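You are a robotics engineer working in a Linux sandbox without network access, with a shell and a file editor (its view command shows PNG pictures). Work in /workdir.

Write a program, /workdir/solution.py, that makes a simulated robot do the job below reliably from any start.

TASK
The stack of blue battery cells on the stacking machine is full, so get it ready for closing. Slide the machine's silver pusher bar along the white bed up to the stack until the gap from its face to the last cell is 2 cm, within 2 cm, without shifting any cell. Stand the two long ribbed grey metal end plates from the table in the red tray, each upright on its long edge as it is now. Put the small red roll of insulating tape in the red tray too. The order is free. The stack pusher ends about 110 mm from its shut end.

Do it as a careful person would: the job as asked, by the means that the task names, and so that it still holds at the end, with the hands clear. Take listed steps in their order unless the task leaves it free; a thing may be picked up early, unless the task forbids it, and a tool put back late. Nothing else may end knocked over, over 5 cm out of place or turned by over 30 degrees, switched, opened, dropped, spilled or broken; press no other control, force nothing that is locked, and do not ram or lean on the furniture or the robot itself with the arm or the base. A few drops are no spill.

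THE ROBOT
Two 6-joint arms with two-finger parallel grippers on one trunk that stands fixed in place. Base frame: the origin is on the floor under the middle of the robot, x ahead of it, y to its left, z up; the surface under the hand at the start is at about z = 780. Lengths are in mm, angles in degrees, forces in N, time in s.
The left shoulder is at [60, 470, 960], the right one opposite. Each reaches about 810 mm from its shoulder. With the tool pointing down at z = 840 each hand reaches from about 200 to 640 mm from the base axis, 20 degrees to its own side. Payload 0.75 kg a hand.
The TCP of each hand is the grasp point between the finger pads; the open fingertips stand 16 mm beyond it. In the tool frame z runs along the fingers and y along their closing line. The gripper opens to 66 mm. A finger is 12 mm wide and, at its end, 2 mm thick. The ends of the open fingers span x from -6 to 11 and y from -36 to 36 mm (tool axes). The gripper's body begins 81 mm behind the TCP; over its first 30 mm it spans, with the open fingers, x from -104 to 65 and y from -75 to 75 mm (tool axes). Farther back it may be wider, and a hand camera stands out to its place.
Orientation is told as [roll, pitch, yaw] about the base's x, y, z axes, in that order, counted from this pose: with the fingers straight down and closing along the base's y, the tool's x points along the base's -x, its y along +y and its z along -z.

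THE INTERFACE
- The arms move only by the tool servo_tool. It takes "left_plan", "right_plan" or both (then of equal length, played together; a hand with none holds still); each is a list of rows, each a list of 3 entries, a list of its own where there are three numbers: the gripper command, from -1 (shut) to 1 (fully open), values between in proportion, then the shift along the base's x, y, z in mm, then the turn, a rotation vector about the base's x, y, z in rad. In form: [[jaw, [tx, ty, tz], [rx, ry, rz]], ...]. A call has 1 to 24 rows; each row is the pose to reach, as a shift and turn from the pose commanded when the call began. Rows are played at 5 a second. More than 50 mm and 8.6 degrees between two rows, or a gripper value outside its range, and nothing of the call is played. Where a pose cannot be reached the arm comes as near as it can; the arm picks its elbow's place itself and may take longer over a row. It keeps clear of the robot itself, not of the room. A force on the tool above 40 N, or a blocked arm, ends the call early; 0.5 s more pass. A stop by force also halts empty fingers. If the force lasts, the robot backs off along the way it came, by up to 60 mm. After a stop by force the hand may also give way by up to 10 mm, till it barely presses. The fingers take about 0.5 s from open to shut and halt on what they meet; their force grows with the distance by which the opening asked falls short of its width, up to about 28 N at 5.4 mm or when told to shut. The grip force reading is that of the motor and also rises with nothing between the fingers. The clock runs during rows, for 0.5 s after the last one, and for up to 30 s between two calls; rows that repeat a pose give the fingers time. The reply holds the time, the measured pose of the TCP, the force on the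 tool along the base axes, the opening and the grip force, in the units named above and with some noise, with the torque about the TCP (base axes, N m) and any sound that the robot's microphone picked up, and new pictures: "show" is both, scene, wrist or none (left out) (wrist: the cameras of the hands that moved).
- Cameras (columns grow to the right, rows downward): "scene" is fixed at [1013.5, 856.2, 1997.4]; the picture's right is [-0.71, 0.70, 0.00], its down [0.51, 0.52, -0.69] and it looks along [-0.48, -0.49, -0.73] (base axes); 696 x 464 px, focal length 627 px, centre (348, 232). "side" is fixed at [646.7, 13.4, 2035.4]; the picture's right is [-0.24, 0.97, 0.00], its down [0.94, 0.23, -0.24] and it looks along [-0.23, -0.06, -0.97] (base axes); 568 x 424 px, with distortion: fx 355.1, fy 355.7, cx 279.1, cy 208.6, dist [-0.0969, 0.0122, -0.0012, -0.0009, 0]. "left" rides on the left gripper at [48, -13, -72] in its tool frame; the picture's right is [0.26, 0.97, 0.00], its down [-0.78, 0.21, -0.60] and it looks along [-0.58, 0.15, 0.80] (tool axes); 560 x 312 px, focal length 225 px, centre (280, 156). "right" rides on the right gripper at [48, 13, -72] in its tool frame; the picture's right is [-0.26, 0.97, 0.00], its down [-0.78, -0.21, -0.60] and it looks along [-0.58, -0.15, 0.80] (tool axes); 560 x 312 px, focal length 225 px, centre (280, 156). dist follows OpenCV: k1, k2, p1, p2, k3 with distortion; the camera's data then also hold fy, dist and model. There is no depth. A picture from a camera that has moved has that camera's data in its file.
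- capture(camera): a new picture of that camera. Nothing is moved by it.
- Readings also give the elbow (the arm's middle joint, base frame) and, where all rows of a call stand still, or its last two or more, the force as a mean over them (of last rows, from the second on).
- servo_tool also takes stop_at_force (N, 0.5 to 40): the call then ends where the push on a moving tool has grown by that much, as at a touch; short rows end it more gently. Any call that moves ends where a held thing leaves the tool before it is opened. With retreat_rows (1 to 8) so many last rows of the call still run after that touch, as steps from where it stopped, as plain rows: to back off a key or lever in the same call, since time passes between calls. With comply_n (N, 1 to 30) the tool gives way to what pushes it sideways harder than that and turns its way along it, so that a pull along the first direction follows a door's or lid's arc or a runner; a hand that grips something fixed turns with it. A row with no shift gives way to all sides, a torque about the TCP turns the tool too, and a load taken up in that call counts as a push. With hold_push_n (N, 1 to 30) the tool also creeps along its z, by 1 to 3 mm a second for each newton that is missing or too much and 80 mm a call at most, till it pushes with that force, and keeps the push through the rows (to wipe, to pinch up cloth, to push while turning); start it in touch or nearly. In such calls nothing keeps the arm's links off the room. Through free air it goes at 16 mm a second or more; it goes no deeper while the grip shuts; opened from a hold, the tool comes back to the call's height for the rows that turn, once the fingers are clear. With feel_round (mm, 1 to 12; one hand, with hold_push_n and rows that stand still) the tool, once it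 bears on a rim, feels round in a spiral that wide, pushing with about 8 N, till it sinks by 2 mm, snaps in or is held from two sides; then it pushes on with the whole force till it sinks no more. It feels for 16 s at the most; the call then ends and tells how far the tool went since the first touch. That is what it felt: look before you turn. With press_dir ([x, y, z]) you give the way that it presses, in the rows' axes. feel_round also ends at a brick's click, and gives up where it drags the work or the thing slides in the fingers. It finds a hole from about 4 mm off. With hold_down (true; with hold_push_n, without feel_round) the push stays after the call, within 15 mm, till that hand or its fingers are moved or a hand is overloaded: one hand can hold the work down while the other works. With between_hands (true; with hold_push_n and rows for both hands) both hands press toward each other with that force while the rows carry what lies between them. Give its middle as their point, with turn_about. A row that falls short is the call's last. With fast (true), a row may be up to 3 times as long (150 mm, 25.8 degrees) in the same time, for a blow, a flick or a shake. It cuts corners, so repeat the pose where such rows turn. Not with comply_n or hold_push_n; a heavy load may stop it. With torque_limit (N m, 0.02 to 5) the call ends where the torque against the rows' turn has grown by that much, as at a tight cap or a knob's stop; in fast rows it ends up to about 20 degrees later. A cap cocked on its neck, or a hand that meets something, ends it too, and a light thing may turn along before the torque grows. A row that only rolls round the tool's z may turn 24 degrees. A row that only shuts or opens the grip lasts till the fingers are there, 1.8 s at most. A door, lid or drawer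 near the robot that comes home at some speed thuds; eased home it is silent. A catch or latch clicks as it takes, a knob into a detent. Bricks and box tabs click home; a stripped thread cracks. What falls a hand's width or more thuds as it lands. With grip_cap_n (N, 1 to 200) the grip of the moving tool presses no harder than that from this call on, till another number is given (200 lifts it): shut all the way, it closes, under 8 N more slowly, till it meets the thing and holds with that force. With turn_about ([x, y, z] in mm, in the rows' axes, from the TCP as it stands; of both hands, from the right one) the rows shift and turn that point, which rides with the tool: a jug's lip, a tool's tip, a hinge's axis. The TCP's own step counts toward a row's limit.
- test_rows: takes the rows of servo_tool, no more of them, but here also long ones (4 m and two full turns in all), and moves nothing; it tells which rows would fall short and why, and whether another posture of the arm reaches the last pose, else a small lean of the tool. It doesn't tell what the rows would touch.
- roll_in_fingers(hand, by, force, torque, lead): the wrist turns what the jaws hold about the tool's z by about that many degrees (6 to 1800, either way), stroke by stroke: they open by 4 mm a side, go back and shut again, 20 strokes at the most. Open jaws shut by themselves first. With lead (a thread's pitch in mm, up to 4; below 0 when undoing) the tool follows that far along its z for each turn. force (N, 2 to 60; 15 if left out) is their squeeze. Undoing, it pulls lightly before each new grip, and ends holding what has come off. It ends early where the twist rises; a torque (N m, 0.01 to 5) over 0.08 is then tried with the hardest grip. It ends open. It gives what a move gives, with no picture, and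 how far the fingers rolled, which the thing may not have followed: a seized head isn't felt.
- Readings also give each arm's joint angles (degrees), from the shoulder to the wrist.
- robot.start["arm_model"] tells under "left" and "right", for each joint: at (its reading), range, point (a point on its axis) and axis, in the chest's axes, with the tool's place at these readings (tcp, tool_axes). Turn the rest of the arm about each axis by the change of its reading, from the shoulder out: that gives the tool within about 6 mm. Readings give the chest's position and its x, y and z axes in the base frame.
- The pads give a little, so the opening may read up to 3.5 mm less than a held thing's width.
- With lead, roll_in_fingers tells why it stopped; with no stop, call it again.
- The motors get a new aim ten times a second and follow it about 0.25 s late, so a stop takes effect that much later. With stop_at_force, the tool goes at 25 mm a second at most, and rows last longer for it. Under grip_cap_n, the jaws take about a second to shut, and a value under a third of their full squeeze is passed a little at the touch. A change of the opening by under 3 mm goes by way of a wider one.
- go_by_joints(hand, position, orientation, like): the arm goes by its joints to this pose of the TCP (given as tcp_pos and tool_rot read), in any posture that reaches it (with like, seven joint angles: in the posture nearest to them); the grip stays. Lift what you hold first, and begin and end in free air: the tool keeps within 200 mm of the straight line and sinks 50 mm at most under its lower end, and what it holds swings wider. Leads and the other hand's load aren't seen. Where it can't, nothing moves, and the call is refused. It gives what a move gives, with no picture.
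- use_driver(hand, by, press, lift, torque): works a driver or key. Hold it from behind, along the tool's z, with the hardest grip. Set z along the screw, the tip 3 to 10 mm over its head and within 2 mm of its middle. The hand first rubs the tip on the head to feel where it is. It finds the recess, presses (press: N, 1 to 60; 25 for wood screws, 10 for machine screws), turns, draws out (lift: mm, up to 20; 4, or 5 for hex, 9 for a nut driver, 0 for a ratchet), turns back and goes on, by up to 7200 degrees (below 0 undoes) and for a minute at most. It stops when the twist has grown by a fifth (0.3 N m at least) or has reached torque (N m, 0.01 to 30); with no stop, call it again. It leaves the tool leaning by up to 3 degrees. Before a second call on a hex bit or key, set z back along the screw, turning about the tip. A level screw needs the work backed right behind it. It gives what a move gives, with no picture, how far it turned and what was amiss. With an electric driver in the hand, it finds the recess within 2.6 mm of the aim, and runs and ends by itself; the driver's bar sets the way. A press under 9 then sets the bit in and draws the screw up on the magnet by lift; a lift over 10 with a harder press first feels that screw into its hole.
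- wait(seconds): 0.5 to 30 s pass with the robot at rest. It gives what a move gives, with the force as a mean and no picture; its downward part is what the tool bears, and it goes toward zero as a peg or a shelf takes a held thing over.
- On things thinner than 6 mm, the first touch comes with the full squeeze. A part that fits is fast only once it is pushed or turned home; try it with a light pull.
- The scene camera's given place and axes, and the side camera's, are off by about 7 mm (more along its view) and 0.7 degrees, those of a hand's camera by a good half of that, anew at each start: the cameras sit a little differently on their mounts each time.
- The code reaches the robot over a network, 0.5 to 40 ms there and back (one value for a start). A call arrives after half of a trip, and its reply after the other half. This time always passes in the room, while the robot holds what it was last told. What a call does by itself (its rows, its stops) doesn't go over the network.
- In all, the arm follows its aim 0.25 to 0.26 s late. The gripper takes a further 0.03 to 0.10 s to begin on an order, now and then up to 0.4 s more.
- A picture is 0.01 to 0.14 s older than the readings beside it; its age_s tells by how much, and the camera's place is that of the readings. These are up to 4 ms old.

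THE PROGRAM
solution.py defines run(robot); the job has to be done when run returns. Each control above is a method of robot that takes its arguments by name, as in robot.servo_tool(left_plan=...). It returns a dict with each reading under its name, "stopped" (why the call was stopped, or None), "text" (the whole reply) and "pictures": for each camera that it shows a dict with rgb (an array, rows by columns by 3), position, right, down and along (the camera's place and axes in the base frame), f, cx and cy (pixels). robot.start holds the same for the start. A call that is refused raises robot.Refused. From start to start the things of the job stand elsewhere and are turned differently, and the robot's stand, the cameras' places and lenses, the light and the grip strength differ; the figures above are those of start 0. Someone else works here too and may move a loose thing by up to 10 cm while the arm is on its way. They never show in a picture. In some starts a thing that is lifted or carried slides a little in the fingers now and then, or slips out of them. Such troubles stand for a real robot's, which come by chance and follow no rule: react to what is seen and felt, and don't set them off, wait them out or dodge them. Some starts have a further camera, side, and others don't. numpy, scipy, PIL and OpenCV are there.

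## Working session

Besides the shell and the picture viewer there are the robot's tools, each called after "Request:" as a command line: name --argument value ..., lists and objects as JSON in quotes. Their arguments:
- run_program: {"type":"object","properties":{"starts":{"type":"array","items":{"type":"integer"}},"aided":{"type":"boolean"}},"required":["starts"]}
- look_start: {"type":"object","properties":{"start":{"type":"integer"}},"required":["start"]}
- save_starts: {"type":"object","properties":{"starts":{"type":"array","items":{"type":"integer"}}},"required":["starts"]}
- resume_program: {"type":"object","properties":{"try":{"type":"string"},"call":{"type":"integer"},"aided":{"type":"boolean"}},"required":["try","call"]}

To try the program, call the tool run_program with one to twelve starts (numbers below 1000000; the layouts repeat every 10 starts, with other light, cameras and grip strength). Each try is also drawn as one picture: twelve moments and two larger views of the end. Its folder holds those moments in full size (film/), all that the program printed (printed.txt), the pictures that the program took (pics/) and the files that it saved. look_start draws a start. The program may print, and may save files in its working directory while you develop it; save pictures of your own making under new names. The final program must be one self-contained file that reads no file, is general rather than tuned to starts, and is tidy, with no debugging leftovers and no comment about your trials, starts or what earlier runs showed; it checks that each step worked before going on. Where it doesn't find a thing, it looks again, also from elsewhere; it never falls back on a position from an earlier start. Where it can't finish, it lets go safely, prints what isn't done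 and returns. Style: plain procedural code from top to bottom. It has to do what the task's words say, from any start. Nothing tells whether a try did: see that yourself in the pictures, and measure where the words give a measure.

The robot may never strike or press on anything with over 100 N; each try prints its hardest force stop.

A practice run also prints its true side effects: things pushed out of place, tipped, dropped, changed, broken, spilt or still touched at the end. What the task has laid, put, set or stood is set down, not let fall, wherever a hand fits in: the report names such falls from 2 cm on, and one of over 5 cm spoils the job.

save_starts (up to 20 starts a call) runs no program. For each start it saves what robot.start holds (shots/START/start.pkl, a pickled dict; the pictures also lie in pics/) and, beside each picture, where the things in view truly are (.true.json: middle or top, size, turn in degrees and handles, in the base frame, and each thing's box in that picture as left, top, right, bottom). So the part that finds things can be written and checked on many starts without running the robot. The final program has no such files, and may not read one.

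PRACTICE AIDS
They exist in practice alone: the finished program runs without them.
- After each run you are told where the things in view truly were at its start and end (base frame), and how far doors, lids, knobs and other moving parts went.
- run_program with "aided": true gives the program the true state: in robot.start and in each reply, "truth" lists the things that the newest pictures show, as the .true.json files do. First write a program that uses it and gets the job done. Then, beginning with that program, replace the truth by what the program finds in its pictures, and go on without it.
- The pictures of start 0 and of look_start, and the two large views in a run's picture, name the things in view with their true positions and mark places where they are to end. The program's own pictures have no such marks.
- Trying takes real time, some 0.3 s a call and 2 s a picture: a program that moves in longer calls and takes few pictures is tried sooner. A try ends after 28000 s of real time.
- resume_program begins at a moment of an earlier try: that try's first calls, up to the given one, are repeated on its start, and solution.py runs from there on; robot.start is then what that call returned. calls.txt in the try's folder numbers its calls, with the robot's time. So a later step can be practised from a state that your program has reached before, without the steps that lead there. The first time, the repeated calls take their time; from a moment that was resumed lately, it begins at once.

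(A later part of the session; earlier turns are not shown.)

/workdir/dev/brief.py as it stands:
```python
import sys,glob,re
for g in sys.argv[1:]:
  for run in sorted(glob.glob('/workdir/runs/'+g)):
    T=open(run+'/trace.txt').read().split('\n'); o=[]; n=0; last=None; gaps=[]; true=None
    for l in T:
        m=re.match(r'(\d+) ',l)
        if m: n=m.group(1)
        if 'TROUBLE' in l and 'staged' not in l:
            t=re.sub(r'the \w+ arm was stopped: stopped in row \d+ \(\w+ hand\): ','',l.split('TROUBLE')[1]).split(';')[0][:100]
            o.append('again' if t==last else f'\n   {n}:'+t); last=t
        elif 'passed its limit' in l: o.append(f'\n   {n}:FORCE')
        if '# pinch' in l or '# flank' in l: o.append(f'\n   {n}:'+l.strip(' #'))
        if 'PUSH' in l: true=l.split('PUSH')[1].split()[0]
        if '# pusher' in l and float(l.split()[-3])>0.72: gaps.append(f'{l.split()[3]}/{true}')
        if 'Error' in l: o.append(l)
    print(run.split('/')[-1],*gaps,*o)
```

Request:
run_program --starts '[1033,1200,1201,1202,1203,1204,1205,1206,1207,1208,1209,1219]' --aided false

```text
start 1033: the program ran to its end; ended at 257 s after 220 calls; force stops 0; side effects: none; picture: runs/033_start1033/film.png
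truly, at the start (base frame, mm): stack pusher middle [788.0, 301.0, 899.0], slid to -150.0 (shut 90.0, open -500.0); ribbed end plate middle [283.0, 400.0, 816.0], turned 0.0 degrees; reject tray middle [393.0, 94.0, 805.0], turned -171.0 degrees; ribbed end plate middle [441.0, 383.0, 816.0], turned -140.0 degrees; insulating tape middle [361.0, -123.0, 789.0], turned -130.0 degrees; stack press button middle [560.0, -485.0, 832.0], slid to -0.0 (shut 0.0, open 5.0); pusher back button middle [560.0, -430.0, 832.0], slid to -0.0 (shut 0.0, open 5.0); cell call button middle [560.0, -540.0, 832.0], slid to -0.0 (shut 0.0, open 5.0); clamp switch middle [560.0, -608.0, 838.0], turned to -45.0 degrees (shut -45.0, open 45.0)
truly, at the end (base frame, mm): stack pusher middle [788.0, 172.0, 899.0], slid to -20.9 (shut 90.0, open -500.0); ribbed end plate middle [378.0, 165.0, 820.0], turned 98.0 degrees; reject tray middle [393.0, 94.0, 805.0], turned -172.0 degrees; ribbed end plate middle [388.0, 104.0, 820.0], turned -82.0 degrees; insulating tape middle [300.0, 32.0, 793.0], turned -84.0 degrees; busbar middle [425.0, 563.0, 787.0], turned -87.0 degrees; pusher back button middle [560.0, -430.0, 832.0], slid to -0.0 (shut 0.0, open 5.0); stack press button middle [560.0, -485.0, 832.0], slid to -0.0 (shut 0.0, open 5.0); busbar middle [473.0, 563.0, 787.0], turned -91.0 degrees; cell call button middle [560.0, -540.0, 832.0], slid to -0.0 (shut 0.0, open 5.0); busbar middle [425.0, 619.0, 787.0], turned -93.0 degrees; busbar tray middle [450.0, 620.0, 790.0], turned -90.0 degrees; busbar middle [473.0, 619.0, 787.0], turned -94.0 degrees; clamp switch middle [560.0, -608.0, 838.0], turned to -45.0 degrees (shut -45.0, open 45.0); busbar middle [425.0, 675.0, 787.0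], turned -94.0 degrees; busbar middle [473.0, 675.0, 787.0], turned -89.0 degrees
truly, parts that move: stack pusher slides from 90 (shut) to -500 (open) mm: -150 at the start, -150.1 to -20.9 on the way, -20.9 at the end; stack press button slides from 0 (shut) to 5 (open) mm: -0 at the start, -0 to -0 on the way, -0 at the end; pusher back button slides from 0 (shut) to 5 (open) mm: -0 at the start, -0 to -0 on the way, -0 at the end; cell call button slides from 0 (shut) to 5 (open) mm: -0 at the start, -0 to -0 on the way, -0 at the end; clamp switch turns from -45 (shut) to 45 (open) degrees: -45 at the start, -45 to -45 on the way, -45 at the end; middle cupboard left door turns from 0 (shut) to 110 (open) degrees: 0 at the start, 0 to 0 on the way, 0 at the end; hold-down clamp slides from 0 (shut) to 10 (open) mm: -0 at the start, -0 to -0 on the way, -0 at the end

start 1200: the program ran to its end; ended at 270 s after 245 calls; force stops 0; side effects: none; picture: runs/033_start1200/film.png
truly, at the start (base frame, mm): stack pusher middle [788.0, 301.0, 899.0], slid to -150.0 (shut 90.0, open -500.0); ribbed end plate middle [274.0, 424.0, 816.0], turned 6.0 degrees; reject tray middle [395.0, 106.0, 805.0], turned 172.0 degrees; ribbed end plate middle [353.0, 400.0, 816.0], turned 0.0 degrees; insulating tape middle [390.0, -147.0, 789.0], turned 17.0 degrees; stack press button middle [560.0, -485.0, 832.0], slid to -0.0 (shut 0.0, open 5.0); pusher back button middle [560.0, -430.0, 832.0], slid to -0.0 (shut 0.0, open 5.0); cell call button middle [560.0, -540.0, 832.0], slid to -0.0 (shut 0.0, open 5.0); clamp switch middle [560.0, -608.0, 838.0], turned to -45.0 degrees (shut -45.0, open 45.0)
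truly, at the end (base frame, mm): stack pusher middle [788.0, 168.0, 899.0], slid to -17.1 (shut 90.0, open -500.0); ribbed end plate middle [400.0, 172.0, 820.0], turned 79.0 degrees; reject tray middle [395.0, 106.0, 805.0], turned 172.0 degrees; ribbed end plate middle [392.0, 117.0, 820.0], turned 79.0 degrees; insulating tape middle [288.0, 70.0, 793.0], turned 49.0 degrees; busbar middle [425.0, 563.0, 787.0], turned -87.0 degrees; pusher back button middle [560.0, -430.0, 832.0], slid to -0.0 (shut 0.0, open 5.0); stack press button middle [560.0, -485.0, 832.0], slid to -0.0 (shut 0.0, open 5.0); busbar middle [473.0, 563.0, 787.0], turned -91.0 degrees; busbar middle [425.0, 619.0, 787.0], turned -93.0 degrees; cell call button middle [560.0, -540.0, 832.0], slid to -0.0 (shut 0.0, open 5.0); busbar tray middle [450.0, 620.0, 790.0], turned -90.0 degrees; busbar middle [473.0, 619.0, 787.0], turned -94.0 degrees; clamp switch middle [560.0, -608.0, 838.0], turned to -45.0 degrees (shut -45.0, open 45.0); busbar middle [425.0, 675.0, 787.0], turned -94.0 degrees; busbar middle [473.0, 675.0, 787.0], turned -89.0 degrees
truly, parts that move: stack pusher slides from 90 (shut) to -500 (open) mm: -150 at the start, -150 to -17.1 on the way, -17.1 at the end; stack press button slides from 0 (shut) to 5 (open) mm: -0 at the start, -0 to -0 on the way, -0 at the end; pusher back button slides from 0 (shut) to 5 (open) mm: -0 at the start, -0 to -0 on the way, -0 at the end; cell call button slides from 0 (shut) to 5 (open) mm: -0 at the start, -0 to -0 on the way, -0 at the end; clamp switch turns from -45 (shut) to 45 (open) degrees: -45 at the start, -45 to -45 on the way, -45 at the end; hold-down clamp slides from 0 (shut) to 10 (open) mm: -0 at the start, -0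 to -0 on the way, -0 at the end

start 1201: the program ran to its end; ended at 249 s after 219 calls; force stops 0; side effects: none; picture: runs/033_start1201/film.png
truly, at the start (base frame, mm): stack pusher middle [788.0, 301.0, 899.0], slid to -150.0 (shut 90.0, open -500.0); ribbed end plate middle [283.0, 400.0, 816.0], turned 0.0 degrees; reject tray middle [345.0, 70.0, 805.0], turned -90.0 degrees; ribbed end plate middle [353.0, 400.0, 816.0], turned 0.0 degrees; insulating tape middle [364.0, -160.0, 789.0], turned -127.0 degrees; stack press button middle [560.0, -485.0, 832.0], slid to -0.0 (shut 0.0, open 5.0); pusher back button middle [560.0, -430.0, 832.0], slid to -0.0 (shut 0.0, open 5.0); cell call button middle [560.0, -540.0, 832.0], slid to -0.0 (shut 0.0, open 5.0); clamp switch middle [560.0, -608.0, 838.0], turned to -45.0 degrees (shut -45.0, open 45.0)
truly, at the end (base frame, mm): stack pusher middle [788.0, 171.0, 899.0], slid to -19.7 (shut 90.0, open -500.0); ribbed end plate middle [277.0, 72.0, 820.0], turned -2.0 degrees; reject tray middle [345.0, 70.0, 805.0], turned -90.0 degrees; ribbed end plate middle [334.0, 71.0, 820.0], turned -2.0 degrees; insulating tape middle [397.0, 17.0, 793.0], turned -171.0 degrees; busbar middle [425.0, 563.0, 787.0], turned -87.0 degrees; pusher back button middle [560.0, -430.0, 832.0], slid to -0.0 (shut 0.0, open 5.0); stack press button middle [560.0, -485.0, 832.0], slid to -0.0 (shut 0.0, open 5.0); busbar middle [473.0, 563.0, 787.0], turned -91.0 degrees; busbar middle [425.0, 619.0, 787.0], turned -93.0 degrees; cell call button middle [560.0, -540.0, 832.0], slid to -0.0 (shut 0.0, open 5.0); busbar tray middle [450.0, 620.0, 790.0], turned -90.0 degrees; busbar middle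 [473.0, 619.0, 787.0], turned -94.0 degrees; clamp switch middle [560.0, -608.0, 838.0], turned to -45.0 degrees (shut -45.0, open 45.0); busbar middle [425.0, 675.0, 787.0], turned -94.0 degrees; busbar middle [473.0, 675.0, 787.0], turned -89.0 degrees
truly, parts that move: stack pusher slides from 90 (shut) to -500 (open) mm: -150 at the start, -150 to -19.7 on the way, -19.7 at the end; stack press button slides from 0 (shut) to 5 (open) mm: -0 at the start, -0 to -0 on the way, -0 at the end; pusher back button slides from 0 (shut) to 5 (open) mm: -0 at the start, -0 to -0 on the way, -0 at the end; cell call button slides from 0 (shut) to 5 (open) mm: -0 at the start, -0 to -0 on the way, -0 at the end; clamp switch turns from -45 (shut) to 45 (open) degrees: -45 at the start, -45 to -45 on the way, -45 at the end; hold-down clamp slides from 0 (shut) to 10 (open) mm: -0 at the start, -0 to -0 on the way, -0 at the end

start 1202: the program ran to its end; ended at 314 s after 277 calls; force stops 0; side effects: none; picture: runs/033_start1202/film.png
truly, at the start (base frame, mm): stack pusher middle [788.0, 301.0, 899.0], slid to -150.0 (shut 90.0, open -500.0); ribbed end plate middle [283.0, 400.0, 816.0], turned 0.0 degrees; reject tray middle [345.0, 70.0, 805.0], turned -90.0 degrees; ribbed end plate middle [336.0, 416.0, 816.0], turned 174.0 degrees; insulating tape middle [355.0, -207.0, 789.0], turned 117.0 degrees; stack press button middle [560.0, -485.0, 832.0], slid to -0.0 (shut 0.0, open 5.0); pusher back button middle [560.0, -430.0, 832.0], slid to -0.0 (shut 0.0, open 5.0); cell call button middle [560.0, -540.0, 832.0], slid to -0.0 (shut 0.0, open 5.0); clamp switch middle [560.0, -608.0, 838.0], turned to -45.0 degrees (shut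 -45.0, open 45.0)
truly, at the end (base frame, mm): stack pusher middle [788.0, 171.0, 899.0], slid to -20.1 (shut 90.0, open -500.0); ribbed end plate middle [279.0, 69.0, 820.0], turned -1.0 degrees; reject tray middle [345.0, 70.0, 805.0], turned -90.0 degrees; ribbed end plate middle [335.0, 67.0, 820.0], turned 179.0 degrees; insulating tape middle [398.0, -30.0, 793.0], turned 157.0 degrees; busbar middle [425.0, 563.0, 787.0], turned -87.0 degrees; pusher back button middle [560.0, -430.0, 832.0], slid to -0.0 (shut 0.0, open 5.0); stack press button middle [560.0, -485.0, 832.0], slid to -0.0 (shut 0.0, open 5.0); busbar middle [473.0, 563.0, 787.0], turned -91.0 degrees; busbar middle [425.0, 619.0, 787.0], turned -93.0 degrees; cell call button middle [560.0, -540.0, 832.0], slid to -0.0 (shut 0.0, open 5.0); busbar tray middle [450.0, 620.0, 790.0], turned -90.0 degrees; busbar middle [473.0, 619.0, 787.0], turned -94.0 degrees; clamp switch middle [560.0, -608.0, 838.0], turned to -45.0 degrees (shut -45.0, open 45.0); busbar middle [425.0, 675.0, 787.0], turned -94.0 degrees; busbar middle [473.0, 675.0, 787.0], turned -89.0 degrees
truly, parts that move: stack pusher slides from 90 (shut) to -500 (open) mm: -150 at the start, -150 to -20.1 on the way, -20.1 at the end; stack press button slides from 0 (shut) to 5 (open) mm: -0 at the start, -0 to -0 on the way, -0 at the end; pusher back button slides from 0 (shut) to 5 (open) mm: -0 at the start, -0 to -0 on the way, -0 at the end; cell call button slides from 0 (shut) to 5 (open) mm: -0 at the start, -0 to -0 on the way, -0 at the end; clamp switch turns from -45 (shut) to 45 (open) degrees: -45 at the start, -45 to -45 on the way, -45 at the end; middle cupboard right door turns from 0 (shut) to 110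 (open) degrees: 0 at the start, 0 to 0 on the way, 0 at the end; hold-down clamp slides from 0 (shut) to 10 (open) mm: -0 at the start, -0 to -0 on the way, -0 at the end

start 1203: the program ran to its end; ended at 579 s after 434 calls; force stops 0; side effects: end plate tipped; picture: runs/033_start1203/film.png
truly, at the start (base frame, mm): stack pusher middle [788.0, 301.0, 899.0], slid to -150.0 (shut 90.0, open -500.0); ribbed end plate middle [283.0, 400.0, 816.0], turned 0.0 degrees; reject tray middle [393.0, 94.0, 805.0], turned -171.0 degrees; ribbed end plate middle [441.0, 383.0, 816.0], turned -140.0 degrees; insulating tape middle [361.0, -123.0, 789.0], turned -130.0 degrees; stack press button middle [560.0, -485.0, 832.0], slid to -0.0 (shut 0.0, open 5.0); pusher back button middle [560.0, -430.0, 832.0], slid to -0.0 (shut 0.0, open 5.0); cell call button middle [560.0, -540.0, 832.0], slid to -0.0 (shut 0.0, open 5.0); clamp switch middle [560.0, -608.0, 838.0], turned to -45.0 degrees (shut -45.0, open 45.0)
truly, at the end (base frame, mm): stack pusher middle [788.0, 170.0, 899.0], slid to -18.5 (shut 90.0, open -500.0); ribbed end plate middle [390.0, 63.0, 820.0], turned 91.0 degrees; reject tray middle [394.0, 49.0, 805.0], turned -180.0 degrees; ribbed end plate middle [391.0, 117.0, 820.0], turned 90.0 degrees; insulating tape middle [344.0, -6.0, 793.0], turned -97.0 degrees; busbar middle [425.0, 563.0, 787.0], turned -87.0 degrees; busbar middle [473.0, 563.0, 787.0], turned -91.0 degrees; pusher back button middle [560.0, -430.0, 832.0], slid to -0.0 (shut 0.0, open 5.0); busbar middle [425.0, 619.0, 787.0], turned -93.0 degrees; stack press button middle [560.0, -485.0, 832.0], slid to -0.0 (shut 0.0, open 5.0); busbar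 tray middle [450.0, 620.0, 790.0], turned -90.0 degrees; cell call button middle [560.0, -540.0, 832.0], slid to -0.0 (shut 0.0, open 5.0); busbar middle [473.0, 619.0, 787.0], turned -94.0 degrees; busbar middle [425.0, 675.0, 787.0], turned -94.0 degrees; clamp switch middle [560.0, -608.0, 838.0], turned to -45.0 degrees (shut -45.0, open 45.0); busbar middle [473.0, 675.0, 787.0], turned -89.0 degrees
truly, parts that move: stack pusher slides from 90 (shut) to -500 (open) mm: -150 at the start, -150.1 to -18.5 on the way, -18.5 at the end; stack press button slides from 0 (shut) to 5 (open) mm: -0 at the start, -0 to -0 on the way, -0 at the end; pusher back button slides from 0 (shut) to 5 (open) mm: -0 at the start, -0 to -0 on the way, -0 at the end; cell call button slides from 0 (shut) to 5 (open) mm: -0 at the start, -0 to -0 on the way, -0 at the end; clamp switch turns from -45 (shut) to 45 (open) degrees: -45 at the start, -45 to -45 on the way, -45 at the end; hold-down clamp slides from 0 (shut) to 10 (open) mm: -0 at the start, -0 to -0 on the way, -0 at the end

start 1204: the program ran to its end; ended at 273 s after 244 calls; force stops 0; side effects: none; picture: runs/033_start1204/film.png
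truly, at the start (base frame, mm): stack pusher middle [788.0, 351.0, 899.0], slid to -150.0 (shut 90.0, open -500.0); ribbed end plate middle [311.0, 429.0, 816.0], turned -7.0 degrees; reject tray middle [412.0, 111.0, 805.0], turned -7.0 degrees; ribbed end plate middle [383.0, 394.0, 816.0], turned 5.0 degrees; insulating tape middle [337.0, -216.0, 789.0], turned 175.0 degrees; main switch middle [325.0, -757.0, 852.0], turned to 0.0 degrees (shut -90.0, open 0.0); cell call button middle [560.0, -490.0, 832.0], slid to -0.0 (shut 0.0, open 5.0); stack press button middle [560.0, -435.0, 832.0], slid to -0.0 (shut 0.0, open 5.0); clamp switch middle [560.0, -558.0, 838.0], turned to -45.0 degrees (shut -45.0, open 45.0); pusher back button middle [560.0, -380.0, 832.0], slid to -0.0 (shut 0.0, open 5.0)
truly, at the end (base frame, mm): stack pusher middle [788.0, 221.0, 899.0], slid to -20.0 (shut 90.0, open -500.0); ribbed end plate middle [423.0, 183.0, 820.0], turned 83.0 degrees; reject tray middle [412.0, 111.0, 805.0], turned -7.0 degrees; ribbed end plate middle [415.0, 124.0, 820.0], turned 82.0 degrees; insulating tape middle [300.0, 72.0, 793.0], turned -145.0 degrees; stack press button middle [560.0, -435.0, 832.0], slid to -0.0 (shut 0.0, open 5.0); cell call button middle [560.0, -490.0, 832.0], slid to -0.0 (shut 0.0, open 5.0); pusher back button middle [560.0, -380.0, 832.0], slid to -0.0 (shut 0.0, open 5.0); busbar middle [425.0, 613.0, 787.0], turned -87.0 degrees; clamp switch middle [560.0, -558.0, 838.0], turned to -45.0 degrees (shut -45.0, open 45.0); main switch middle [325.0, -757.0, 852.0], turned to 0.0 degrees (shut -90.0, open 0.0); busbar middle [473.0, 613.0, 787.0], turned -91.0 degrees; busbar middle [425.0, 669.0, 787.0], turned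 -93.0 degrees; busbar tray middle [450.0, 670.0, 790.0], turned -90.0 degrees; busbar middle [473.0, 669.0, 787.0], turned -94.0 degrees
truly, parts that move: stack pusher slides from 90 (shut) to -500 (open) mm: -150 at the start, -150 to -20 on the way, -20 at the end; main switch turns from -90 (shut) to 0 (open) degrees: 0 at the start, 0 to 0 on the way, 0 at the end; cell call button slides from 0 (shut) to 5 (open) mm: -0 at the start, -0 to -0 on the way, -0 at the end; stack press button slides from 0 (shut) to 5 (open) mm: -0 at the start, -0 to -0 on the way, -0 at the end; clamp switch turns from -45 (shut) to 45 (open) degrees: -45 at the start, -45 to -45 on the way, -45 at the end; pusher back button slides from 0 (shut) to 5 (open) mm: -0 at the start, -0 to -0 on the way, -0 at the end; middle cupboard right door turns from 0 (shut) to 110 (open) degrees: 0 at the start, 0 to 0 on the way, 0 at the end; hold-down clamp slides from 0 (shut) to 10 (open) mm: -0 at the start, -0 to -0 on the way, -0 at the end

start 1205: the program ran to its end; ended at 252 s after 230 calls; force stops 0; side effects: none; picture: runs/033_start1205/film.png
truly, at the start (base frame, mm): stack pusher middle [788.0, 351.0, 899.0], slid to -150.0 (shut 90.0, open -500.0); ribbed end plate middle [283.0, 450.0, 816.0], turned 0.0 degrees; reject tray middle [417.0, 54.0, 805.0], turned -5.0 degrees; ribbed end plate middle [353.0, 450.0, 816.0], turned 0.0 degrees; insulating tape middle [331.0, -140.0, 789.0], turned -1.0 degrees; cell call button middle [560.0, -490.0, 832.0], slid to -0.0 (shut 0.0, open 5.0); stack press button middle [560.0, -435.0, 832.0], slid to -0.0 (shut 0.0, open 5.0); main switch middle [325.0, -757.0, 852.0], turned to 0.0 degrees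 (shut -90.0, open 0.0); clamp switch middle [560.0, -558.0, 838.0], turned to -45.0 degrees (shut -45.0, open 45.0); pusher back button middle [560.0, -380.0, 832.0], slid to -0.0 (shut 0.0, open 5.0)
truly, at the end (base frame, mm): stack pusher middle [788.0, 224.0, 899.0], slid to -22.5 (shut 90.0, open -500.0); ribbed end plate middle [425.0, 123.0, 820.0], turned 86.0 degrees; reject tray middle [417.0, 54.0, 805.0], turned -5.0 degrees; ribbed end plate middle [415.0, 67.0, 820.0], turned 85.0 degrees; insulating tape middle [363.0, 8.0, 793.0], turned 35.0 degrees; stack press button middle [560.0, -435.0, 832.0], slid to -0.0 (shut 0.0, open 5.0); pusher back button middle [560.0, -380.0, 832.0], slid to -0.0 (shut 0.0, open 5.0); cell call button middle [560.0, -490.0, 832.0], slid to -0.0 (shut 0.0, open 5.0); busbar middle [425.0, 613.0, 787.0], turned -87.0 degrees; clamp switch middle [560.0, -558.0, 838.0], turned to -45.0 degrees (shut -45.0, open 45.0); busbar middle [473.0, 613.0, 787.0], turned -91.0 degrees; main switch middle [325.0, -757.0, 852.0], turned to 0.0 degrees (shut -90.0, open 0.0); busbar middle [425.0, 669.0, 787.0], turned -93.0 degrees; busbar tray middle [450.0, 670.0, 790.0], turned -90.0 degrees; busbar middle [473.0, 669.0, 787.0], turned -94.0 degrees
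truly, parts that move: stack pusher slides from 90 (shut) to -500 (open) mm: -150 at the start, -150.1 to -22.5 on the way, -22.5 at the end; cell call button slides from 0 (shut) to 5 (open) mm: -0 at the start, -0 to -0 on the way, -0 at the end; stack press button slides from 0 (shut) to 5 (open) mm: -0 at the start, -0 to -0 on the way, -0 at the end; main switch turns from -90 (shut) to 0 (open) degrees: 0 at the start, 0 to 0 on the way, 0 at the end; clamp switch turns from -45 (shut) to 45 (open) degrees: -45 at the start, -45 to -45 on the way, -45 at the end; pusher back button slides from 0 (shut) to 5 (open) mm: -0 at the start, -0 to -0 on the way, -0 at the end; hold-down clamp slides from 0 (shut) to 10 (open) mm: -0 at the start, -0 to -0 on the way, -0 at the end

start 1206: the program ran to its end; ended at 247 s after 225 calls; force stops 0; side effects: none; picture: runs/033_start1206/film.png
truly, at the start (base frame, mm): stack pusher middle [788.0, 301.0, 899.0], slid to -150.0 (shut 90.0, open -500.0); ribbed end plate middle [274.0, 456.0, 816.0], turned -4.0 degrees; reject tray middle [371.0, 45.0, 805.0], turned 173.0 degrees; ribbed end plate middle [353.0, 410.0, 816.0], turned 1.0 degrees; insulating tape middle [333.0, -157.0, 789.0], turned 129.0 degrees; stack press button middle [560.0, -485.0, 832.0], slid to -0.0 (shut 0.0, open 5.0); pusher back button middle [560.0, -430.0, 832.0], slid to -0.0 (shut 0.0, open 5.0); cell call button middle [560.0, -540.0, 832.0], slid to -0.0 (shut 0.0, open 5.0); clamp switch middle [560.0, -608.0, 838.0], turned to -45.0 degrees (shut -45.0, open 45.0)
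truly, at the end (base frame, mm): stack pusher middle [788.0, 167.0, 899.0], slid to -16.1 (shut 90.0, open -500.0); ribbed end plate middle [377.0, 115.0, 820.0], turned 80.0 degrees; reject tray middle [371.0, 45.0, 805.0], turned 173.0 degrees; ribbed end plate middle [369.0, 58.0, 820.0], turned 81.0 degrees; insulating tape middle [317.0, -9.0, 793.0], turned 156.0 degrees; busbar middle [425.0, 563.0, 787.0], turned -87.0 degrees; pusher back button middle [560.0, -430.0, 832.0], slid to -0.0 (shut 0.0, open 5.0); stack press button middle [560.0, -485.0, 832.0], slid to -0.0 (shut 0.0, open 5.0); busbar middle [473.0, 563.0, 787.0], turned -91.0 degrees; busbar middle [425.0, 619.0, 787.0], turned -93.0 degrees; cell call button middle [560.0, -540.0, 832.0], slid to -0.0 (shut 0.0, open 5.0); busbar tray middle [450.0, 620.0, 790.0], turned -90.0 degrees; busbar middle [473.0, 619.0, 787.0], turned -94.0 degrees; clamp switch middle [560.0, -608.0, 838.0], turned to -45.0 degrees (shut -45.0, open 45.0); busbar middle [425.0, 675.0, 787.0], turned -94.0 degrees; busbar middle [473.0, 675.0, 787.0], turned -89.0 degrees
truly, parts that move: stack pusher slides from 90 (shut) to -500 (open) mm: -150 at the start, -150 to -16.1 on the way, -16.1 at the end; stack press button slides from 0 (shut) to 5 (open) mm: -0 at the start, -0 to -0 on the way, -0 at the end; pusher back button slides from 0 (shut) to 5 (open) mm: -0 at the start, -0 to -0 on the way, -0 at the end; cell call button slides from 0 (shut) to 5 (open) mm: -0 at the start, -0 to -0 on the way, -0 at the end; clamp switch turns from -45 (shut) to 45 (open) degrees: -45 at the start, -45 to -45 on the way, -45 at the end; main switch turns from -90 (shut) to 0 (open) degrees: 0 at the start, 0 to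 0 on the way, 0 at the end; middle cupboard left door turns from 0 (shut) to 110 (open) degrees: 0 at the start, 0 to 0 on the way, 0 at the end; hold-down clamp slides from 0 (shut) to 10 (open) mm: -0 at the start, -0 to -0 on the way, -0 at the end

start 1207: the program ran to its end; ended at 254 s after 229 calls; force stops 0; side effects: none; picture: runs/033_start1207/film.png
truly, at the start (base frame, mm): stack pusher middle [788.0, 301.0, 899.0], slid to -150.0 (shut 90.0, open -500.0); ribbed end plate middle [283.0, 400.0, 816.0], turned 0.0 degrees; reject tray middle [400.0, 52.0, 805.0], turned 165.0 degrees; ribbed end plate middle [353.0, 400.0, 816.0], turned 0.0 degrees; insulating tape middle [287.0, -191.0, 789.0], turned 50.0 degrees; stack press button middle [560.0, -485.0, 832.0], slid to -0.0 (shut 0.0, open 5.0); pusher back button middle [560.0, -430.0, 832.0], slid to -0.0 (shut 0.0, open 5.0); cell call button middle [560.0, -540.0, 832.0], slid to -0.0 (shut 0.0, open 5.0); clamp switch middle [560.0, -608.0, 838.0], turned to -45.0 degrees (shut -45.0, open 45.0); busbar middle [425.0, 563.0, 787.0], turned -87.0 degrees
truly, at the end (base frame, mm): stack pusher middle [788.0, 172.0, 899.0], slid to -20.7 (shut 90.0, open -500.0); ribbed end plate middle [417.0, 119.0, 820.0], turned 76.0 degrees; reject tray middle [400.0, 52.0, 805.0], turned 165.0 degrees; ribbed end plate middle [401.0, 65.0, 820.0], turned 76.0 degrees; insulating tape middle [289.0, 29.0, 793.0], turned 76.0 degrees; busbar middle [425.0, 563.0, 787.0], turned -87.0 degrees; pusher back button middle [560.0, -430.0, 832.0], slid to -0.0 (shut 0.0, open 5.0); stack press button middle [560.0, -485.0, 832.0], slid to -0.0 (shut 0.0, open 5.0);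 busbar middle [473.0, 563.0, 787.0], turned -91.0 degrees; busbar middle [425.0, 619.0, 787.0], turned -93.0 degrees; cell call button middle [560.0, -540.0, 832.0], slid to -0.0 (shut 0.0, open 5.0); busbar tray middle [450.0, 620.0, 790.0], turned -90.0 degrees; busbar middle [473.0, 619.0, 787.0], turned -94.0 degrees; clamp switch middle [560.0, -608.0, 838.0], turned to -45.0 degrees (shut -45.0, open 45.0); busbar middle [425.0, 675.0, 787.0], turned -94.0 degrees; busbar middle [473.0, 675.0, 787.0], turned -89.0 degrees
truly, parts that move: stack pusher slides from 90 (shut) to -500 (open) mm: -150 at the start, -150.1 to -20.7 on the way, -20.7 at the end; stack press button slides from 0 (shut) to 5 (open) mm: -0 at the start, -0 to -0 on the way, -0 at the end; pusher back button slides from 0 (shut) to 5 (open) mm: -0 at the start, -0 to -0 on the way, -0 at the end; cell call button slides from 0 (shut) to 5 (open) mm: -0 at the start, -0 to -0 on the way, -0 at the end; clamp switch turns from -45 (shut) to 45 (open) degrees: -45 at the start, -45 to -45 on the way, -45 at the end; hold-down clamp slides from 0 (shut) to 10 (open) mm: -0 at the start, -0 to -0 on the way, -0 at the end

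start 1208: the program ran to its end; ended at 265 s after 235 calls; force stops 0; side effects: none; picture: runs/033_start1208/film.png
truly, at the start (base frame, mm): stack pusher middle [788.0, 301.0, 899.0], slid to -150.0 (shut 90.0, open -500.0); ribbed end plate middle [274.0, 424.0, 816.0], turned 8.0 degrees; reject tray middle [387.0, 65.0, 805.0], turned -156.0 degrees; ribbed end plate middle [353.0, 400.0, 816.0], turned 0.0 degrees; insulating tape middle [265.0, -142.0, 789.0], turned 1.0 degrees; stack press button middle [560.0, -485.0, 832.0], slid to -0.0 (shut 0.0, open 5.0); pusher back button middle [560.0, -430.0, 832.0], slid to -0.0 (shut 0.0, open 5.0); cell call button middle [560.0, -540.0, 832.0], slid to -0.0 (shut 0.0, open 5.0); busbar middle [425.0, 563.0, 787.0], turned -87.0 degrees; clamp switch middle [560.0, -608.0, 838.0], turned to -45.0 degrees (shut -45.0, open 45.0); busbar middle [473.0, 563.0, 787.0], turned -91.0 degrees
truly, at the end (base frame, mm): stack pusher middle [788.0, 172.0, 899.0], slid to -20.7 (shut 90.0, open -500.0); ribbed end plate middle [358.0, 129.0, 820.0], turned -64.0 degrees; reject tray middle [386.0, 67.0, 805.0], turned -156.0 degrees; ribbed end plate middle [378.0, 73.0, 820.0], turned -64.0 degrees; insulating tape middle [317.0, -23.0, 793.0], turned -26.0 degrees; busbar middle [425.0, 563.0, 787.0], turned -87.0 degrees; pusher back button middle [560.0, -430.0, 832.0], slid to -0.0 (shut 0.0, open 5.0); stack press button middle [560.0, -485.0, 832.0], slid to -0.0 (shut 0.0, open 5.0); busbar middle [473.0, 563.0, 787.0], turned -91.0 degrees; busbar middle [425.0, 619.0, 787.0], turned -93.0 degrees; cell call button middle [560.0, -540.0, 832.0], slid to -0.0 (shut 0.0,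 open 5.0); busbar tray middle [450.0, 620.0, 790.0], turned -90.0 degrees; busbar middle [473.0, 619.0, 787.0], turned -94.0 degrees; clamp switch middle [560.0, -608.0, 838.0], turned to -45.0 degrees (shut -45.0, open 45.0); busbar middle [425.0, 675.0, 787.0], turned -94.0 degrees; busbar middle [473.0, 675.0, 787.0], turned -89.0 degrees
truly, parts that move: stack pusher slides from 90 (shut) to -500 (open) mm: -150 at the start, -150.2 to -20.7 on the way, -20.7 at the end; stack press button slides from 0 (shut) to 5 (open) mm: -0 at the start, -0 to -0 on the way, -0 at the end; pusher back button slides from 0 (shut) to 5 (open) mm: -0 at the start, -0 to -0 on the way, -0 at the end; cell call button slides from 0 (shut) to 5 (open) mm: -0 at the start, -0 to -0 on the way, -0 at the end; clamp switch turns from -45 (shut) to 45 (open) degrees: -45 at the start, -45 to -45 on the way, -45 at the end; middle cupboard right door turns from 0 (shut) to 110 (open) degrees: 0 at the start, 0 to 0 on the way, 0 at the end; middle cupboard left door turns from 0 (shut) to 110 (open) degrees: 0 at the start, 0 to 0 on the way, 0 at the end; hold-down clamp slides from 0 (shut) to 10 (open) mm: -0 at the start, -0 to -0 on the way, -0 at the end

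start 1209: the program ran to its end; ended at 274 s after 241 calls; force stops 0; side effects: none; picture: runs/033_start1209/film.png
truly, at the start (base frame, mm): stack pusher middle [788.0, 301.0, 899.0], slid to -150.0 (shut 90.0, open -500.0); ribbed end plate middle [274.0, 387.0, 816.0], turned -177.0 degrees; reject tray middle [404.0, 22.0, 805.0], turned 19.0 degrees; ribbed end plate middle [354.0, 354.0, 816.0], turned -11.0 degrees; insulating tape middle [367.0, -217.0, 789.0], turned 77.0 degrees; stack press button middle [560.0, -485.0, 832.0], slid to -0.0 (shut 0.0, open 5.0); pusher back button middle [560.0, -430.0, 832.0], slid to -0.0 (shut 0.0, open 5.0); cell call button middle [560.0, -540.0, 832.0], slid to -0.0 (shut 0.0, open 5.0); clamp switch middle [560.0, -608.0, 838.0], turned to -45.0 degrees (shut -45.0, open 45.0)
truly, at the end (base frame, mm): stack pusher middle [788.0, 171.0, 899.0], slid to -20.1 (shut 90.0, open -500.0); ribbed end plate middle [383.0, 88.0, 820.0], turned 108.0 degrees; reject tray middle [404.0, 22.0, 805.0], turned 19.0 degrees; ribbed end plate middle [399.0, 34.0, 820.0], turned -72.0 degrees; insulating tape middle [326.0, -62.0, 793.0], turned 66.0 degrees; busbar middle [425.0, 563.0, 787.0], turned -87.0 degrees; pusher back button middle [560.0, -430.0, 832.0], slid to -0.0 (shut 0.0, open 5.0); busbar middle [473.0, 563.0, 787.0], turned -91.0 degrees; stack press button middle [560.0, -485.0, 832.0], slid to -0.0 (shut 0.0, open 5.0); busbar middle [425.0, 619.0, 787.0], turned -93.0 degrees; cell call button middle [560.0, -540.0, 832.0], slid to -0.0 (shut 0.0, open 5.0); busbar tray middle [450.0, 620.0, 790.0], turned -90.0 degrees; busbar middle [473.0, 619.0, 787.0], turned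 -94.0 degrees; clamp switch middle [560.0, -608.0, 838.0], turned to -45.0 degrees (shut -45.0, open 45.0); busbar middle [425.0, 675.0, 787.0], turned -94.0 degrees; busbar middle [473.0, 675.0, 787.0], turned -89.0 degrees
truly, parts that move: stack pusher slides from 90 (shut) to -500 (open) mm: -150 at the start, -150.1 to -20.1 on the way, -20.1 at the end; stack press button slides from 0 (shut) to 5 (open) mm: -0 at the start, -0 to -0 on the way, -0 at the end; pusher back button slides from 0 (shut) to 5 (open) mm: -0 at the start, -0 to -0 on the way, -0 at the end; cell call button slides from 0 (shut) to 5 (open) mm: -0 at the start, -0 to -0 on the way, -0 at the end; clamp switch turns from -45 (shut) to 45 (open) degrees: -45 at the start, -45 to -45 on the way, -45 at the end; middle cupboard left door turns from 0 (shut) to 110 (open) degrees: 0 at the start, 0 to 0 on the way, 0 at the end; hold-down clamp slides from 0 (shut) to 10 (open) mm: -0 at the start, -0 to -0 on the way, -0 at the end

start 1219: the program ran to its end; ended at 284 s after 255 calls; force stops 0; side effects: none; picture: runs/033_start1219/film.png
truly, at the start (base frame, mm): stack pusher middle [788.0, 301.0, 899.0], slid to -150.0 (shut 90.0, open -500.0); ribbed end plate middle [274.0, 387.0, 816.0], turned -177.0 degrees; reject tray middle [404.0, 22.0, 805.0], turned 19.0 degrees; ribbed end plate middle [354.0, 354.0, 816.0], turned -11.0 degrees; insulating tape middle [367.0, -217.0, 789.0], turned 77.0 degrees; stack press button middle [560.0, -485.0, 832.0], slid to -0.0 (shut 0.0, open 5.0); pusher back button middle [560.0, -430.0, 832.0], slid to -0.0 (shut 0.0, open 5.0); cell call button middle [560.0, -540.0, 832.0], slid to -0.0 (shut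 0.0, open 5.0); clamp switch middle [560.0, -608.0, 838.0], turned to -45.0 degrees (shut -45.0, open 45.0)
truly, at the end (base frame, mm): stack pusher middle [788.0, 173.0, 899.0], slid to -21.8 (shut 90.0, open -500.0); ribbed end plate middle [380.0, 89.0, 820.0], turned 108.0 degrees; reject tray middle [404.0, 22.0, 805.0], turned 19.0 degrees; ribbed end plate middle [401.0, 35.0, 820.0], turned -72.0 degrees; insulating tape middle [327.0, -56.0, 793.0], turned 70.0 degrees; busbar middle [425.0, 563.0, 787.0], turned -87.0 degrees; pusher back button middle [560.0, -430.0, 832.0], slid to -0.0 (shut 0.0, open 5.0); busbar middle [473.0, 563.0, 787.0], turned -91.0 degrees; stack press button middle [560.0, -485.0, 832.0], slid to -0.0 (shut 0.0, open 5.0); busbar middle [425.0, 619.0, 787.0], turned -93.0 degrees; cell call button middle [560.0, -540.0, 832.0], slid to -0.0 (shut 0.0, open 5.0); busbar tray middle [450.0, 620.0, 790.0], turned -90.0 degrees; busbar middle [473.0, 619.0, 787.0], turned -94.0 degrees; clamp switch middle [560.0, -608.0, 838.0], turned to -45.0 degrees (shut -45.0, open 45.0); busbar middle [425.0, 675.0, 787.0], turned -94.0 degrees; busbar middle [473.0, 675.0, 787.0], turned -89.0 degrees
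truly, parts that move: stack pusher slides from 90 (shut) to -500 (open) mm: -150 at the start, -150 to -21.8 on the way, -21.8 at the end; stack press button slides from 0 (shut) to 5 (open) mm: -0 at the start, -0 to -0 on the way, -0 at the end; pusher back button slides from 0 (shut) to 5 (open) mm: -0 at the start, -0 to -0 on the way, -0 at the end; cell call button slides from 0 (shut) to 5 (open) mm: -0 at the start, -0 to -0 on the way, -0 at the end; clamp switch turns from -45 (shut) to 45 (open) degrees: -45 at the start, -45 to -45 on the way, -45 at the end; middle cupboard right door turns from 0 (shut) to 110 (open) degrees: 0 at the start, 0 to 0 on the way, 0 at the end; middle cupboard left door turns from 0 (shut) to 110 (open) degrees: 0 at the start, 0 to 0 on the way, 0 at the end; hold-down clamp slides from 0 (shut) to 10 (open) mm: -0 at the start, -0 to -0 on the way, -0 at the end
```

```bash
cd /workdir/dev; python3 brief.py '033_*' | sed 's/\/None//g'; cat ../runs/033_*/printed.txt
```

```text
033_start1033 153.0 80.4 21.2
033_start1200 151.1 77.8 17.0 
   19: stow_tape the tape is not between the fingers
033_start1201 147.8 73.7 18.1
033_start1202 149.9 79.3 22.2 
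   18: stow_tape the tape is not between the fingers 
   97: stow_plate the held thing left the tool
033_start1203 154.1 82.1 17.8 
   95: stow_plate the held thing left the tool again 
   221:flank [404.0 346.4 779.1 122.0] 0.53 
   223:flank [404.0 348.4 779.1 122.0] 0.77 
   223:pinch [404.0 348.4 779.1] 32.00 0 90 
   266:flank [320.0 279.0 779.1 156.0] 0.71 
   268:flank [322.0 281.0 779.1 154.0] 0.72 
   268:pinch [322.0 281.0 779.1] 64.00 0 0
033_start1204 149.7 80.3 18.4 
   19: stow_tape the tape is not between the fingers
033_start1205 152.0 80.3 22.4
033_start1206 148.7 74.1 15.8
033_start1207 151.8 85.5 22.0
033_start1208 153.6 82.2 22.2
033_start1209 150.7 79.9 22.7
033_start1219 149.4 75.4 22.9 
   11: stow_tape the tape has moved
```

View /workdir/runs/033_start1203/film.png

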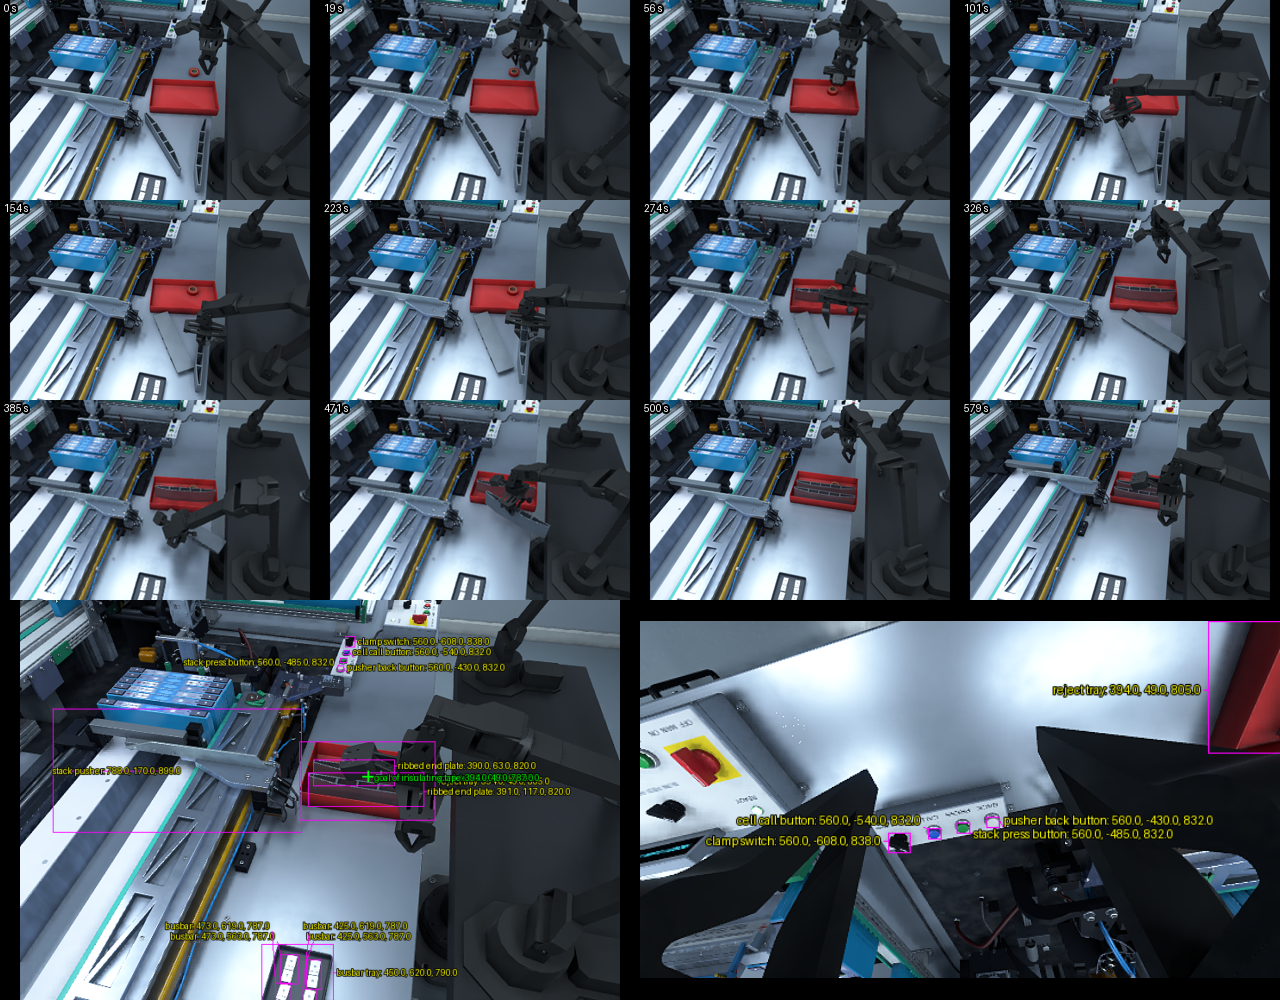

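```bash
cd /workdir/dev; grep -v 'capture\|# tape\|# watch' ../runs/033_start1203/trace.txt | awk '/^(6[0-9]|7[0-9]) l/{f=1} /^300 /{f=0} f' | grep 'PIC\|TROUBLE\|flank\|pinch\|!stop\|held at\|plate?\|scene tray\|stowed\|lean\|sound\|thud' | sed 's/ d\[0 0 0\]//; s/ F\[[^]]*\]//; s/the commanded pose is now the measured one//' | cut -c1-170 | head -90
```

```text
72 l t74 p[315.6 72.3 1054.1] r[0.30 14.5 8.8] o65.9 PIC
   # stowed
76 l t80 p[304.1 467.5 1090.6] r[3.4 19 -83.8] o65.9 PIC
   # plate? [282.0 392.0 778.8 270.0 0.94] [280.8 393.1 777.8 270.7 0.14 0.04 -0.00] 0.98 1.00 0.00
   # plate? [440.0 376.0 778.8 130.0 0.56] [441.6 376.2 778.0 131.0 -0.17 -0.28 -0.00] 0.99 0.69 0.00
79 l t85 p[441.4 376.8 893.6] r[1.5 -2.9 -42.7] o40.0 PIC
   # plate? [441.6 378.2 778.8 131.0 0.60] [441.1 379.3 780.0 130.9 0.16 0.11 0.00] 0.91 0.67 0.00
86 l t92 p[442.8 378.2 835.6] r[1.5 -3.1 -42.8] o25.7 PIC
   # held at [440.5 380.3 817.7] 131.03 0.03
91 l t96 p[442.4 377.7 851.6] r[0.10 -0.30 -42.7] o25.7 PIC
   # held at [439.1 380.0 833.8] 131.24 1.92
95 l t101 d[-2 1 -5.0] p[444.1 377.4 929.8] r[0.60 -1.2 -42.8] o0.0 !stopped in row 1 (left hand): the held thing left the tool; 
   # TROUBLE stow_plate the left arm was stopped: stopped in row 1 (left hand): the held thing left the tool; 
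98 l t104 p[320 69.9 1056.2] r[0.30 12.2 15.4] o65.3 PIC
   # stowed
102 l t109 p[377.7 396.7 1088.9] r[3.6 17.9 -42.9] o65.3 PIC
104 l t116 p[307.5 466.9 1094.7] r[4.7 18.7 -83.8] o65.3 PIC
   # plate? [280.0 392.0 779.1 270.0 0.90] [279.9 392.4 778.1 271.0 0.03 0.07 -0.00] 0.96 1.00 0.00
106 l t121 p[341 381.4 1096.1] r[2.8 16.3 6.2] o65.3 PIC
   # plate? [282.0 396.0 779.1 272.0 0.88] [279.8 396.8 775.7 270.9 0.30 0.45 0.00] 0.99 1.00 0.00
108 l t126 p[389.7 439.8 1089.0] r[4.3 18.4 -64.0] o65.3 PIC
   # plate? [282.0 392.0 779.1 272.0 0.40] [278.9 392.7 777.8 270.7 0.00 0.34 0.00] 0.97 0.45 0.00
   # plate? [278.0 496.0 779.1 272.0 0.33] [279.5 495.9 779.1 270.7 -0.00 0.05 0.00] 0.75 0.48 0.00
110 l t132 p[328.8 522.1 1091.6] r[3.7 17 6.0] o65.3 PIC
   # plate? [286.0 400.0 779.1 272.0 0.88] [284.0 396.8 777.2 270.8 -0.27 0.16 0.00] 0.98 1.00 0.00
112 l t136 p[333.2 256 1094.4] r[2.8 15.9 -23.4] o65.3 PIC
   # plate? [280.0 392.0 779.1 270.0 0.81] [277.3 396.4 777.1 270.9 0.69 0.22 -0.00] 0.96 0.93 0.00
115 l t142 p[281.6 387.7 898.2] r[3.8 -1.6 -83.0] o39.5 PIC
   # plate? [280.9 394.4 779.1 -89.0 0.63] [280.6 395.6 779.7 -88.9 0.67 -0.10 -0.00] 0.96 0.65 0.00
123 l t149 p[280.7 393.4 835.6] r[3.9 -1.7 -83.0] o25.4 PIC
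   # held at [280.1 396.4 817.1] -88.82 0.38
127 l t152 p[281 393.4 850.8] r[2 -0.80 -82.9] o25.4 PIC
   # held at [279.7 396.4 832.4] -88.81 1.75
129 l t154 d[-2 1 24.0] p[283.3 391.7 879.0] r[2.5 -1.1 -83.1] o0.1 !stopped in row 2 (left hand): the held thing left the tool; 
   # TROUBLE stow_plate the left arm was stopped: stopped in row 2 (left hand): the held thing left the tool; 
133 l t160 p[319.8 70.3 1048.0] r[-0.10 12.9 15.4] o65.8 PIC
   # stowed
137 l t166 p[244.9 450.4 1085.1] r[4.6 19.2 -82.5] o65.8 PIC
   # plate? [281.4 392.4 779.2 -89.0 0.96] [282.1 392.0 777.2 -89.1 -0.13 -0.26 -0.00] 1.00 1.00 0.00
   # plate? [277.4 382.4 779.2 -91.0 0.69] [277.8 381.3 777.5 -90.5 -0.23 -0.19 -0.00] 0.77 1.00 10.00
   # plate? [277.4 398.4 779.2 -91.0 0.60] [277.1 397.4 778.0 -90.4 -0.16 -0.14 -0.00] 0.73 1.00 10.00
   # plate? [277.4 410.4 779.2 -87.0 0.84] [277.6 412.3 777.3 -87.8 0.00 -0.21 0.00] 0.77 1.00 10.00
   # plate? [277.4 394.4 779.2 -88.0 0.60] [277.1 397.7 778.7 -87.9 -0.06 -0.11 -0.00] 0.75 1.00 10.00
   # plate? [277.4 400.4 779.2 -87.0 0.60] [276.1 401.9 778.7 -87.5 -0.15 -0.16 0.00] 0.73 1.00 13.00
   # plate? [275.4 406.4 779.2 -87.0 0.65] [275.2 406.6 777.9 -87.1 -0.33 -0.18 0.00] 0.75 1.00 16.00
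139 l t173 p[375.4 399 1086.1] r[4.2 17.5 -42.9] o65.8 PIC
141 l t180 p[304.7 466.6 1085.2] r[4.4 19.3 -83.7] o65.8 PIC
   # plate? [282.0 392.0 779.2 270.0 0.94] [281.0 392.0 777.9 270.8 -0.03 0.05 -0.00] 0.96 1.00 0.00
143 l t186 p[340.4 382.9 1088.1] r[2.7 17.2 6.8] o65.8 PIC
   # plate? [284.0 394.0 779.2 270.0 0.88] [281.0 397.5 775.3 270.9 0.53 0.48 -0.00] 0.98 1.00 0.00
145 l t191 p[388 439.9 1080.7] r[3.8 19.3 -63.8] o65.8 PIC
   # plate? [284.0 392.0 779.2 272.0 0.39] [280.4 393.3 777.7 270.7 0.02 0.36 0.00] 1.00 0.44 0.00
147 l t196 p[326.8 523.2 1082.7] r[3.4 18 6.4] o65.8 PIC
   # plate? [286.0 398.0 779.2 270.0 0.90] [285.2 396.4 777.1 270.8 -0.32 0.16 -0.00] 0.96 1.00 0.00
149 l t201 p[329.8 257.1 1089.9] r[2.8 16.6 -23.1] o65.8 PIC
   # plate? [280.0 392.0 779.2 270.0 0.86] [278.6 396.3 777.0 270.8 0.71 0.21 -0.00] 0.98 0.99 0.00
152 l t207 p[282.6 390 889.4] r[3.6 -1 -82.8] o39.3 PIC
   # plate? [282.1 395.0 779.2 -89.1 0.63] [281.4 396.0 779.8 -89.0 0.69 0.03 -0.00] 0.96 0.65 0.00
   # plate? [281.1 380.0 779.2 -89.1 0.42] [281.6 388.2 779.4 -88.9 -0.15 0.00 -0.00] 0.68 0.68 0.00
159 l t213 p[281.4 395.3 835.2] r[3.6 -1.1 -82.5] o25.9 PIC
   # held at [280.8 397.1 817.3] -88.90 0.52
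163 l t216 p[280.8 394.7 851.1] r[1.6 0 -82.3] o26.1 PIC
   # held at [279.4 397.8 824.8] -88.37 2.92
169 l t223 p[281 395 935.9] r[1.8 -0.10 -82.5] o25.8 PIC
   # held at [279.4 397.4 904.5] -88.61 2.27
173 l t231 p[389.7 100.7 933.3] r[0 -0.20 15.3] o25.8 PIC
   # held at [387.1 101.5 898.1] 9.24 2.32
177 l t234 p[389.2 96.4 913.8] r[-0.60 -0.50 15.4] o25.8 PIC
   # held at [387.0 97.2 878.3] 9.24 1.96
   # lean -0.07 -1.51 [-0.13 12.1 63.1]
182 l t238 p[389.5 97.3 883.0] r[-1 -0.50 15.4] o25.8 PIC
   # held at [387.2 97.7 847.6] 9.29 1.81
   # lean -0.05 -0.09 [0.12 12.4 32.4]
191 l t245 p[389.6 97.2 855.6] r[-1.5 -0.80 15.4] o25.8 PIC
   # held at [386.7 96.8 820.8] 9.27 1.26
   # lean -0.51 2.00 [-0.82 11.2 5.6]
203 l t255 p[320.9 69.9 1031.0] r[2.1 13.7 16.1] o65.5 PIC
   # plate? [383.9 96.8 778.6 9.0 0.95] [386.0 98.3 777.0 9.0 0.22 -0.36 -0.00] 0.99 1.00 0.00
   # stowed [-0.47 12.7 2.4]
   # plate? [384.5 97.9 778.6 9.0 0.92] [385.8 98.3 777.1 8.9 0.23 -0.30 0.00] 0.99 1.00 0.00
207 l t261 p[245.3 451.8 1086.9] r[4.6 19.3 -82.5] o65.5 PIC
209 l t268 p[375.4 400.1 1087.8] r[4.4 17.7 -42.8] o65.5 PIC
211 l t275 p[307.1 467.1 1086.1] r[4.6 19.5 -83.7] o65.5 PIC
213 l t280 p[340 383.6 1088.4] r[2.7 17.3 6.3] o65.5 PIC
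215 l t285 p[388.5 440 1081.3] r[3.7 19.5 -63.8] o65.5 PIC
217 l t290 p[326 522.7 1083.4] r[3.6 17.9 6.4] o65.5 PIC
219 l t294 p[331.8 258 1089.3] r[2.7 17 -23.2] o65.5 PIC
221 l t299 p[246.2 450.2 1004.3] r[4.6 19 -82.6] o65.5 PIC
   # flank [404.0 346.4 779.1 122.0] 0.53
223 l t302 p[343.2 378 1004.6] r[4.6 17.4 -51.8] o65.5 PIC
```

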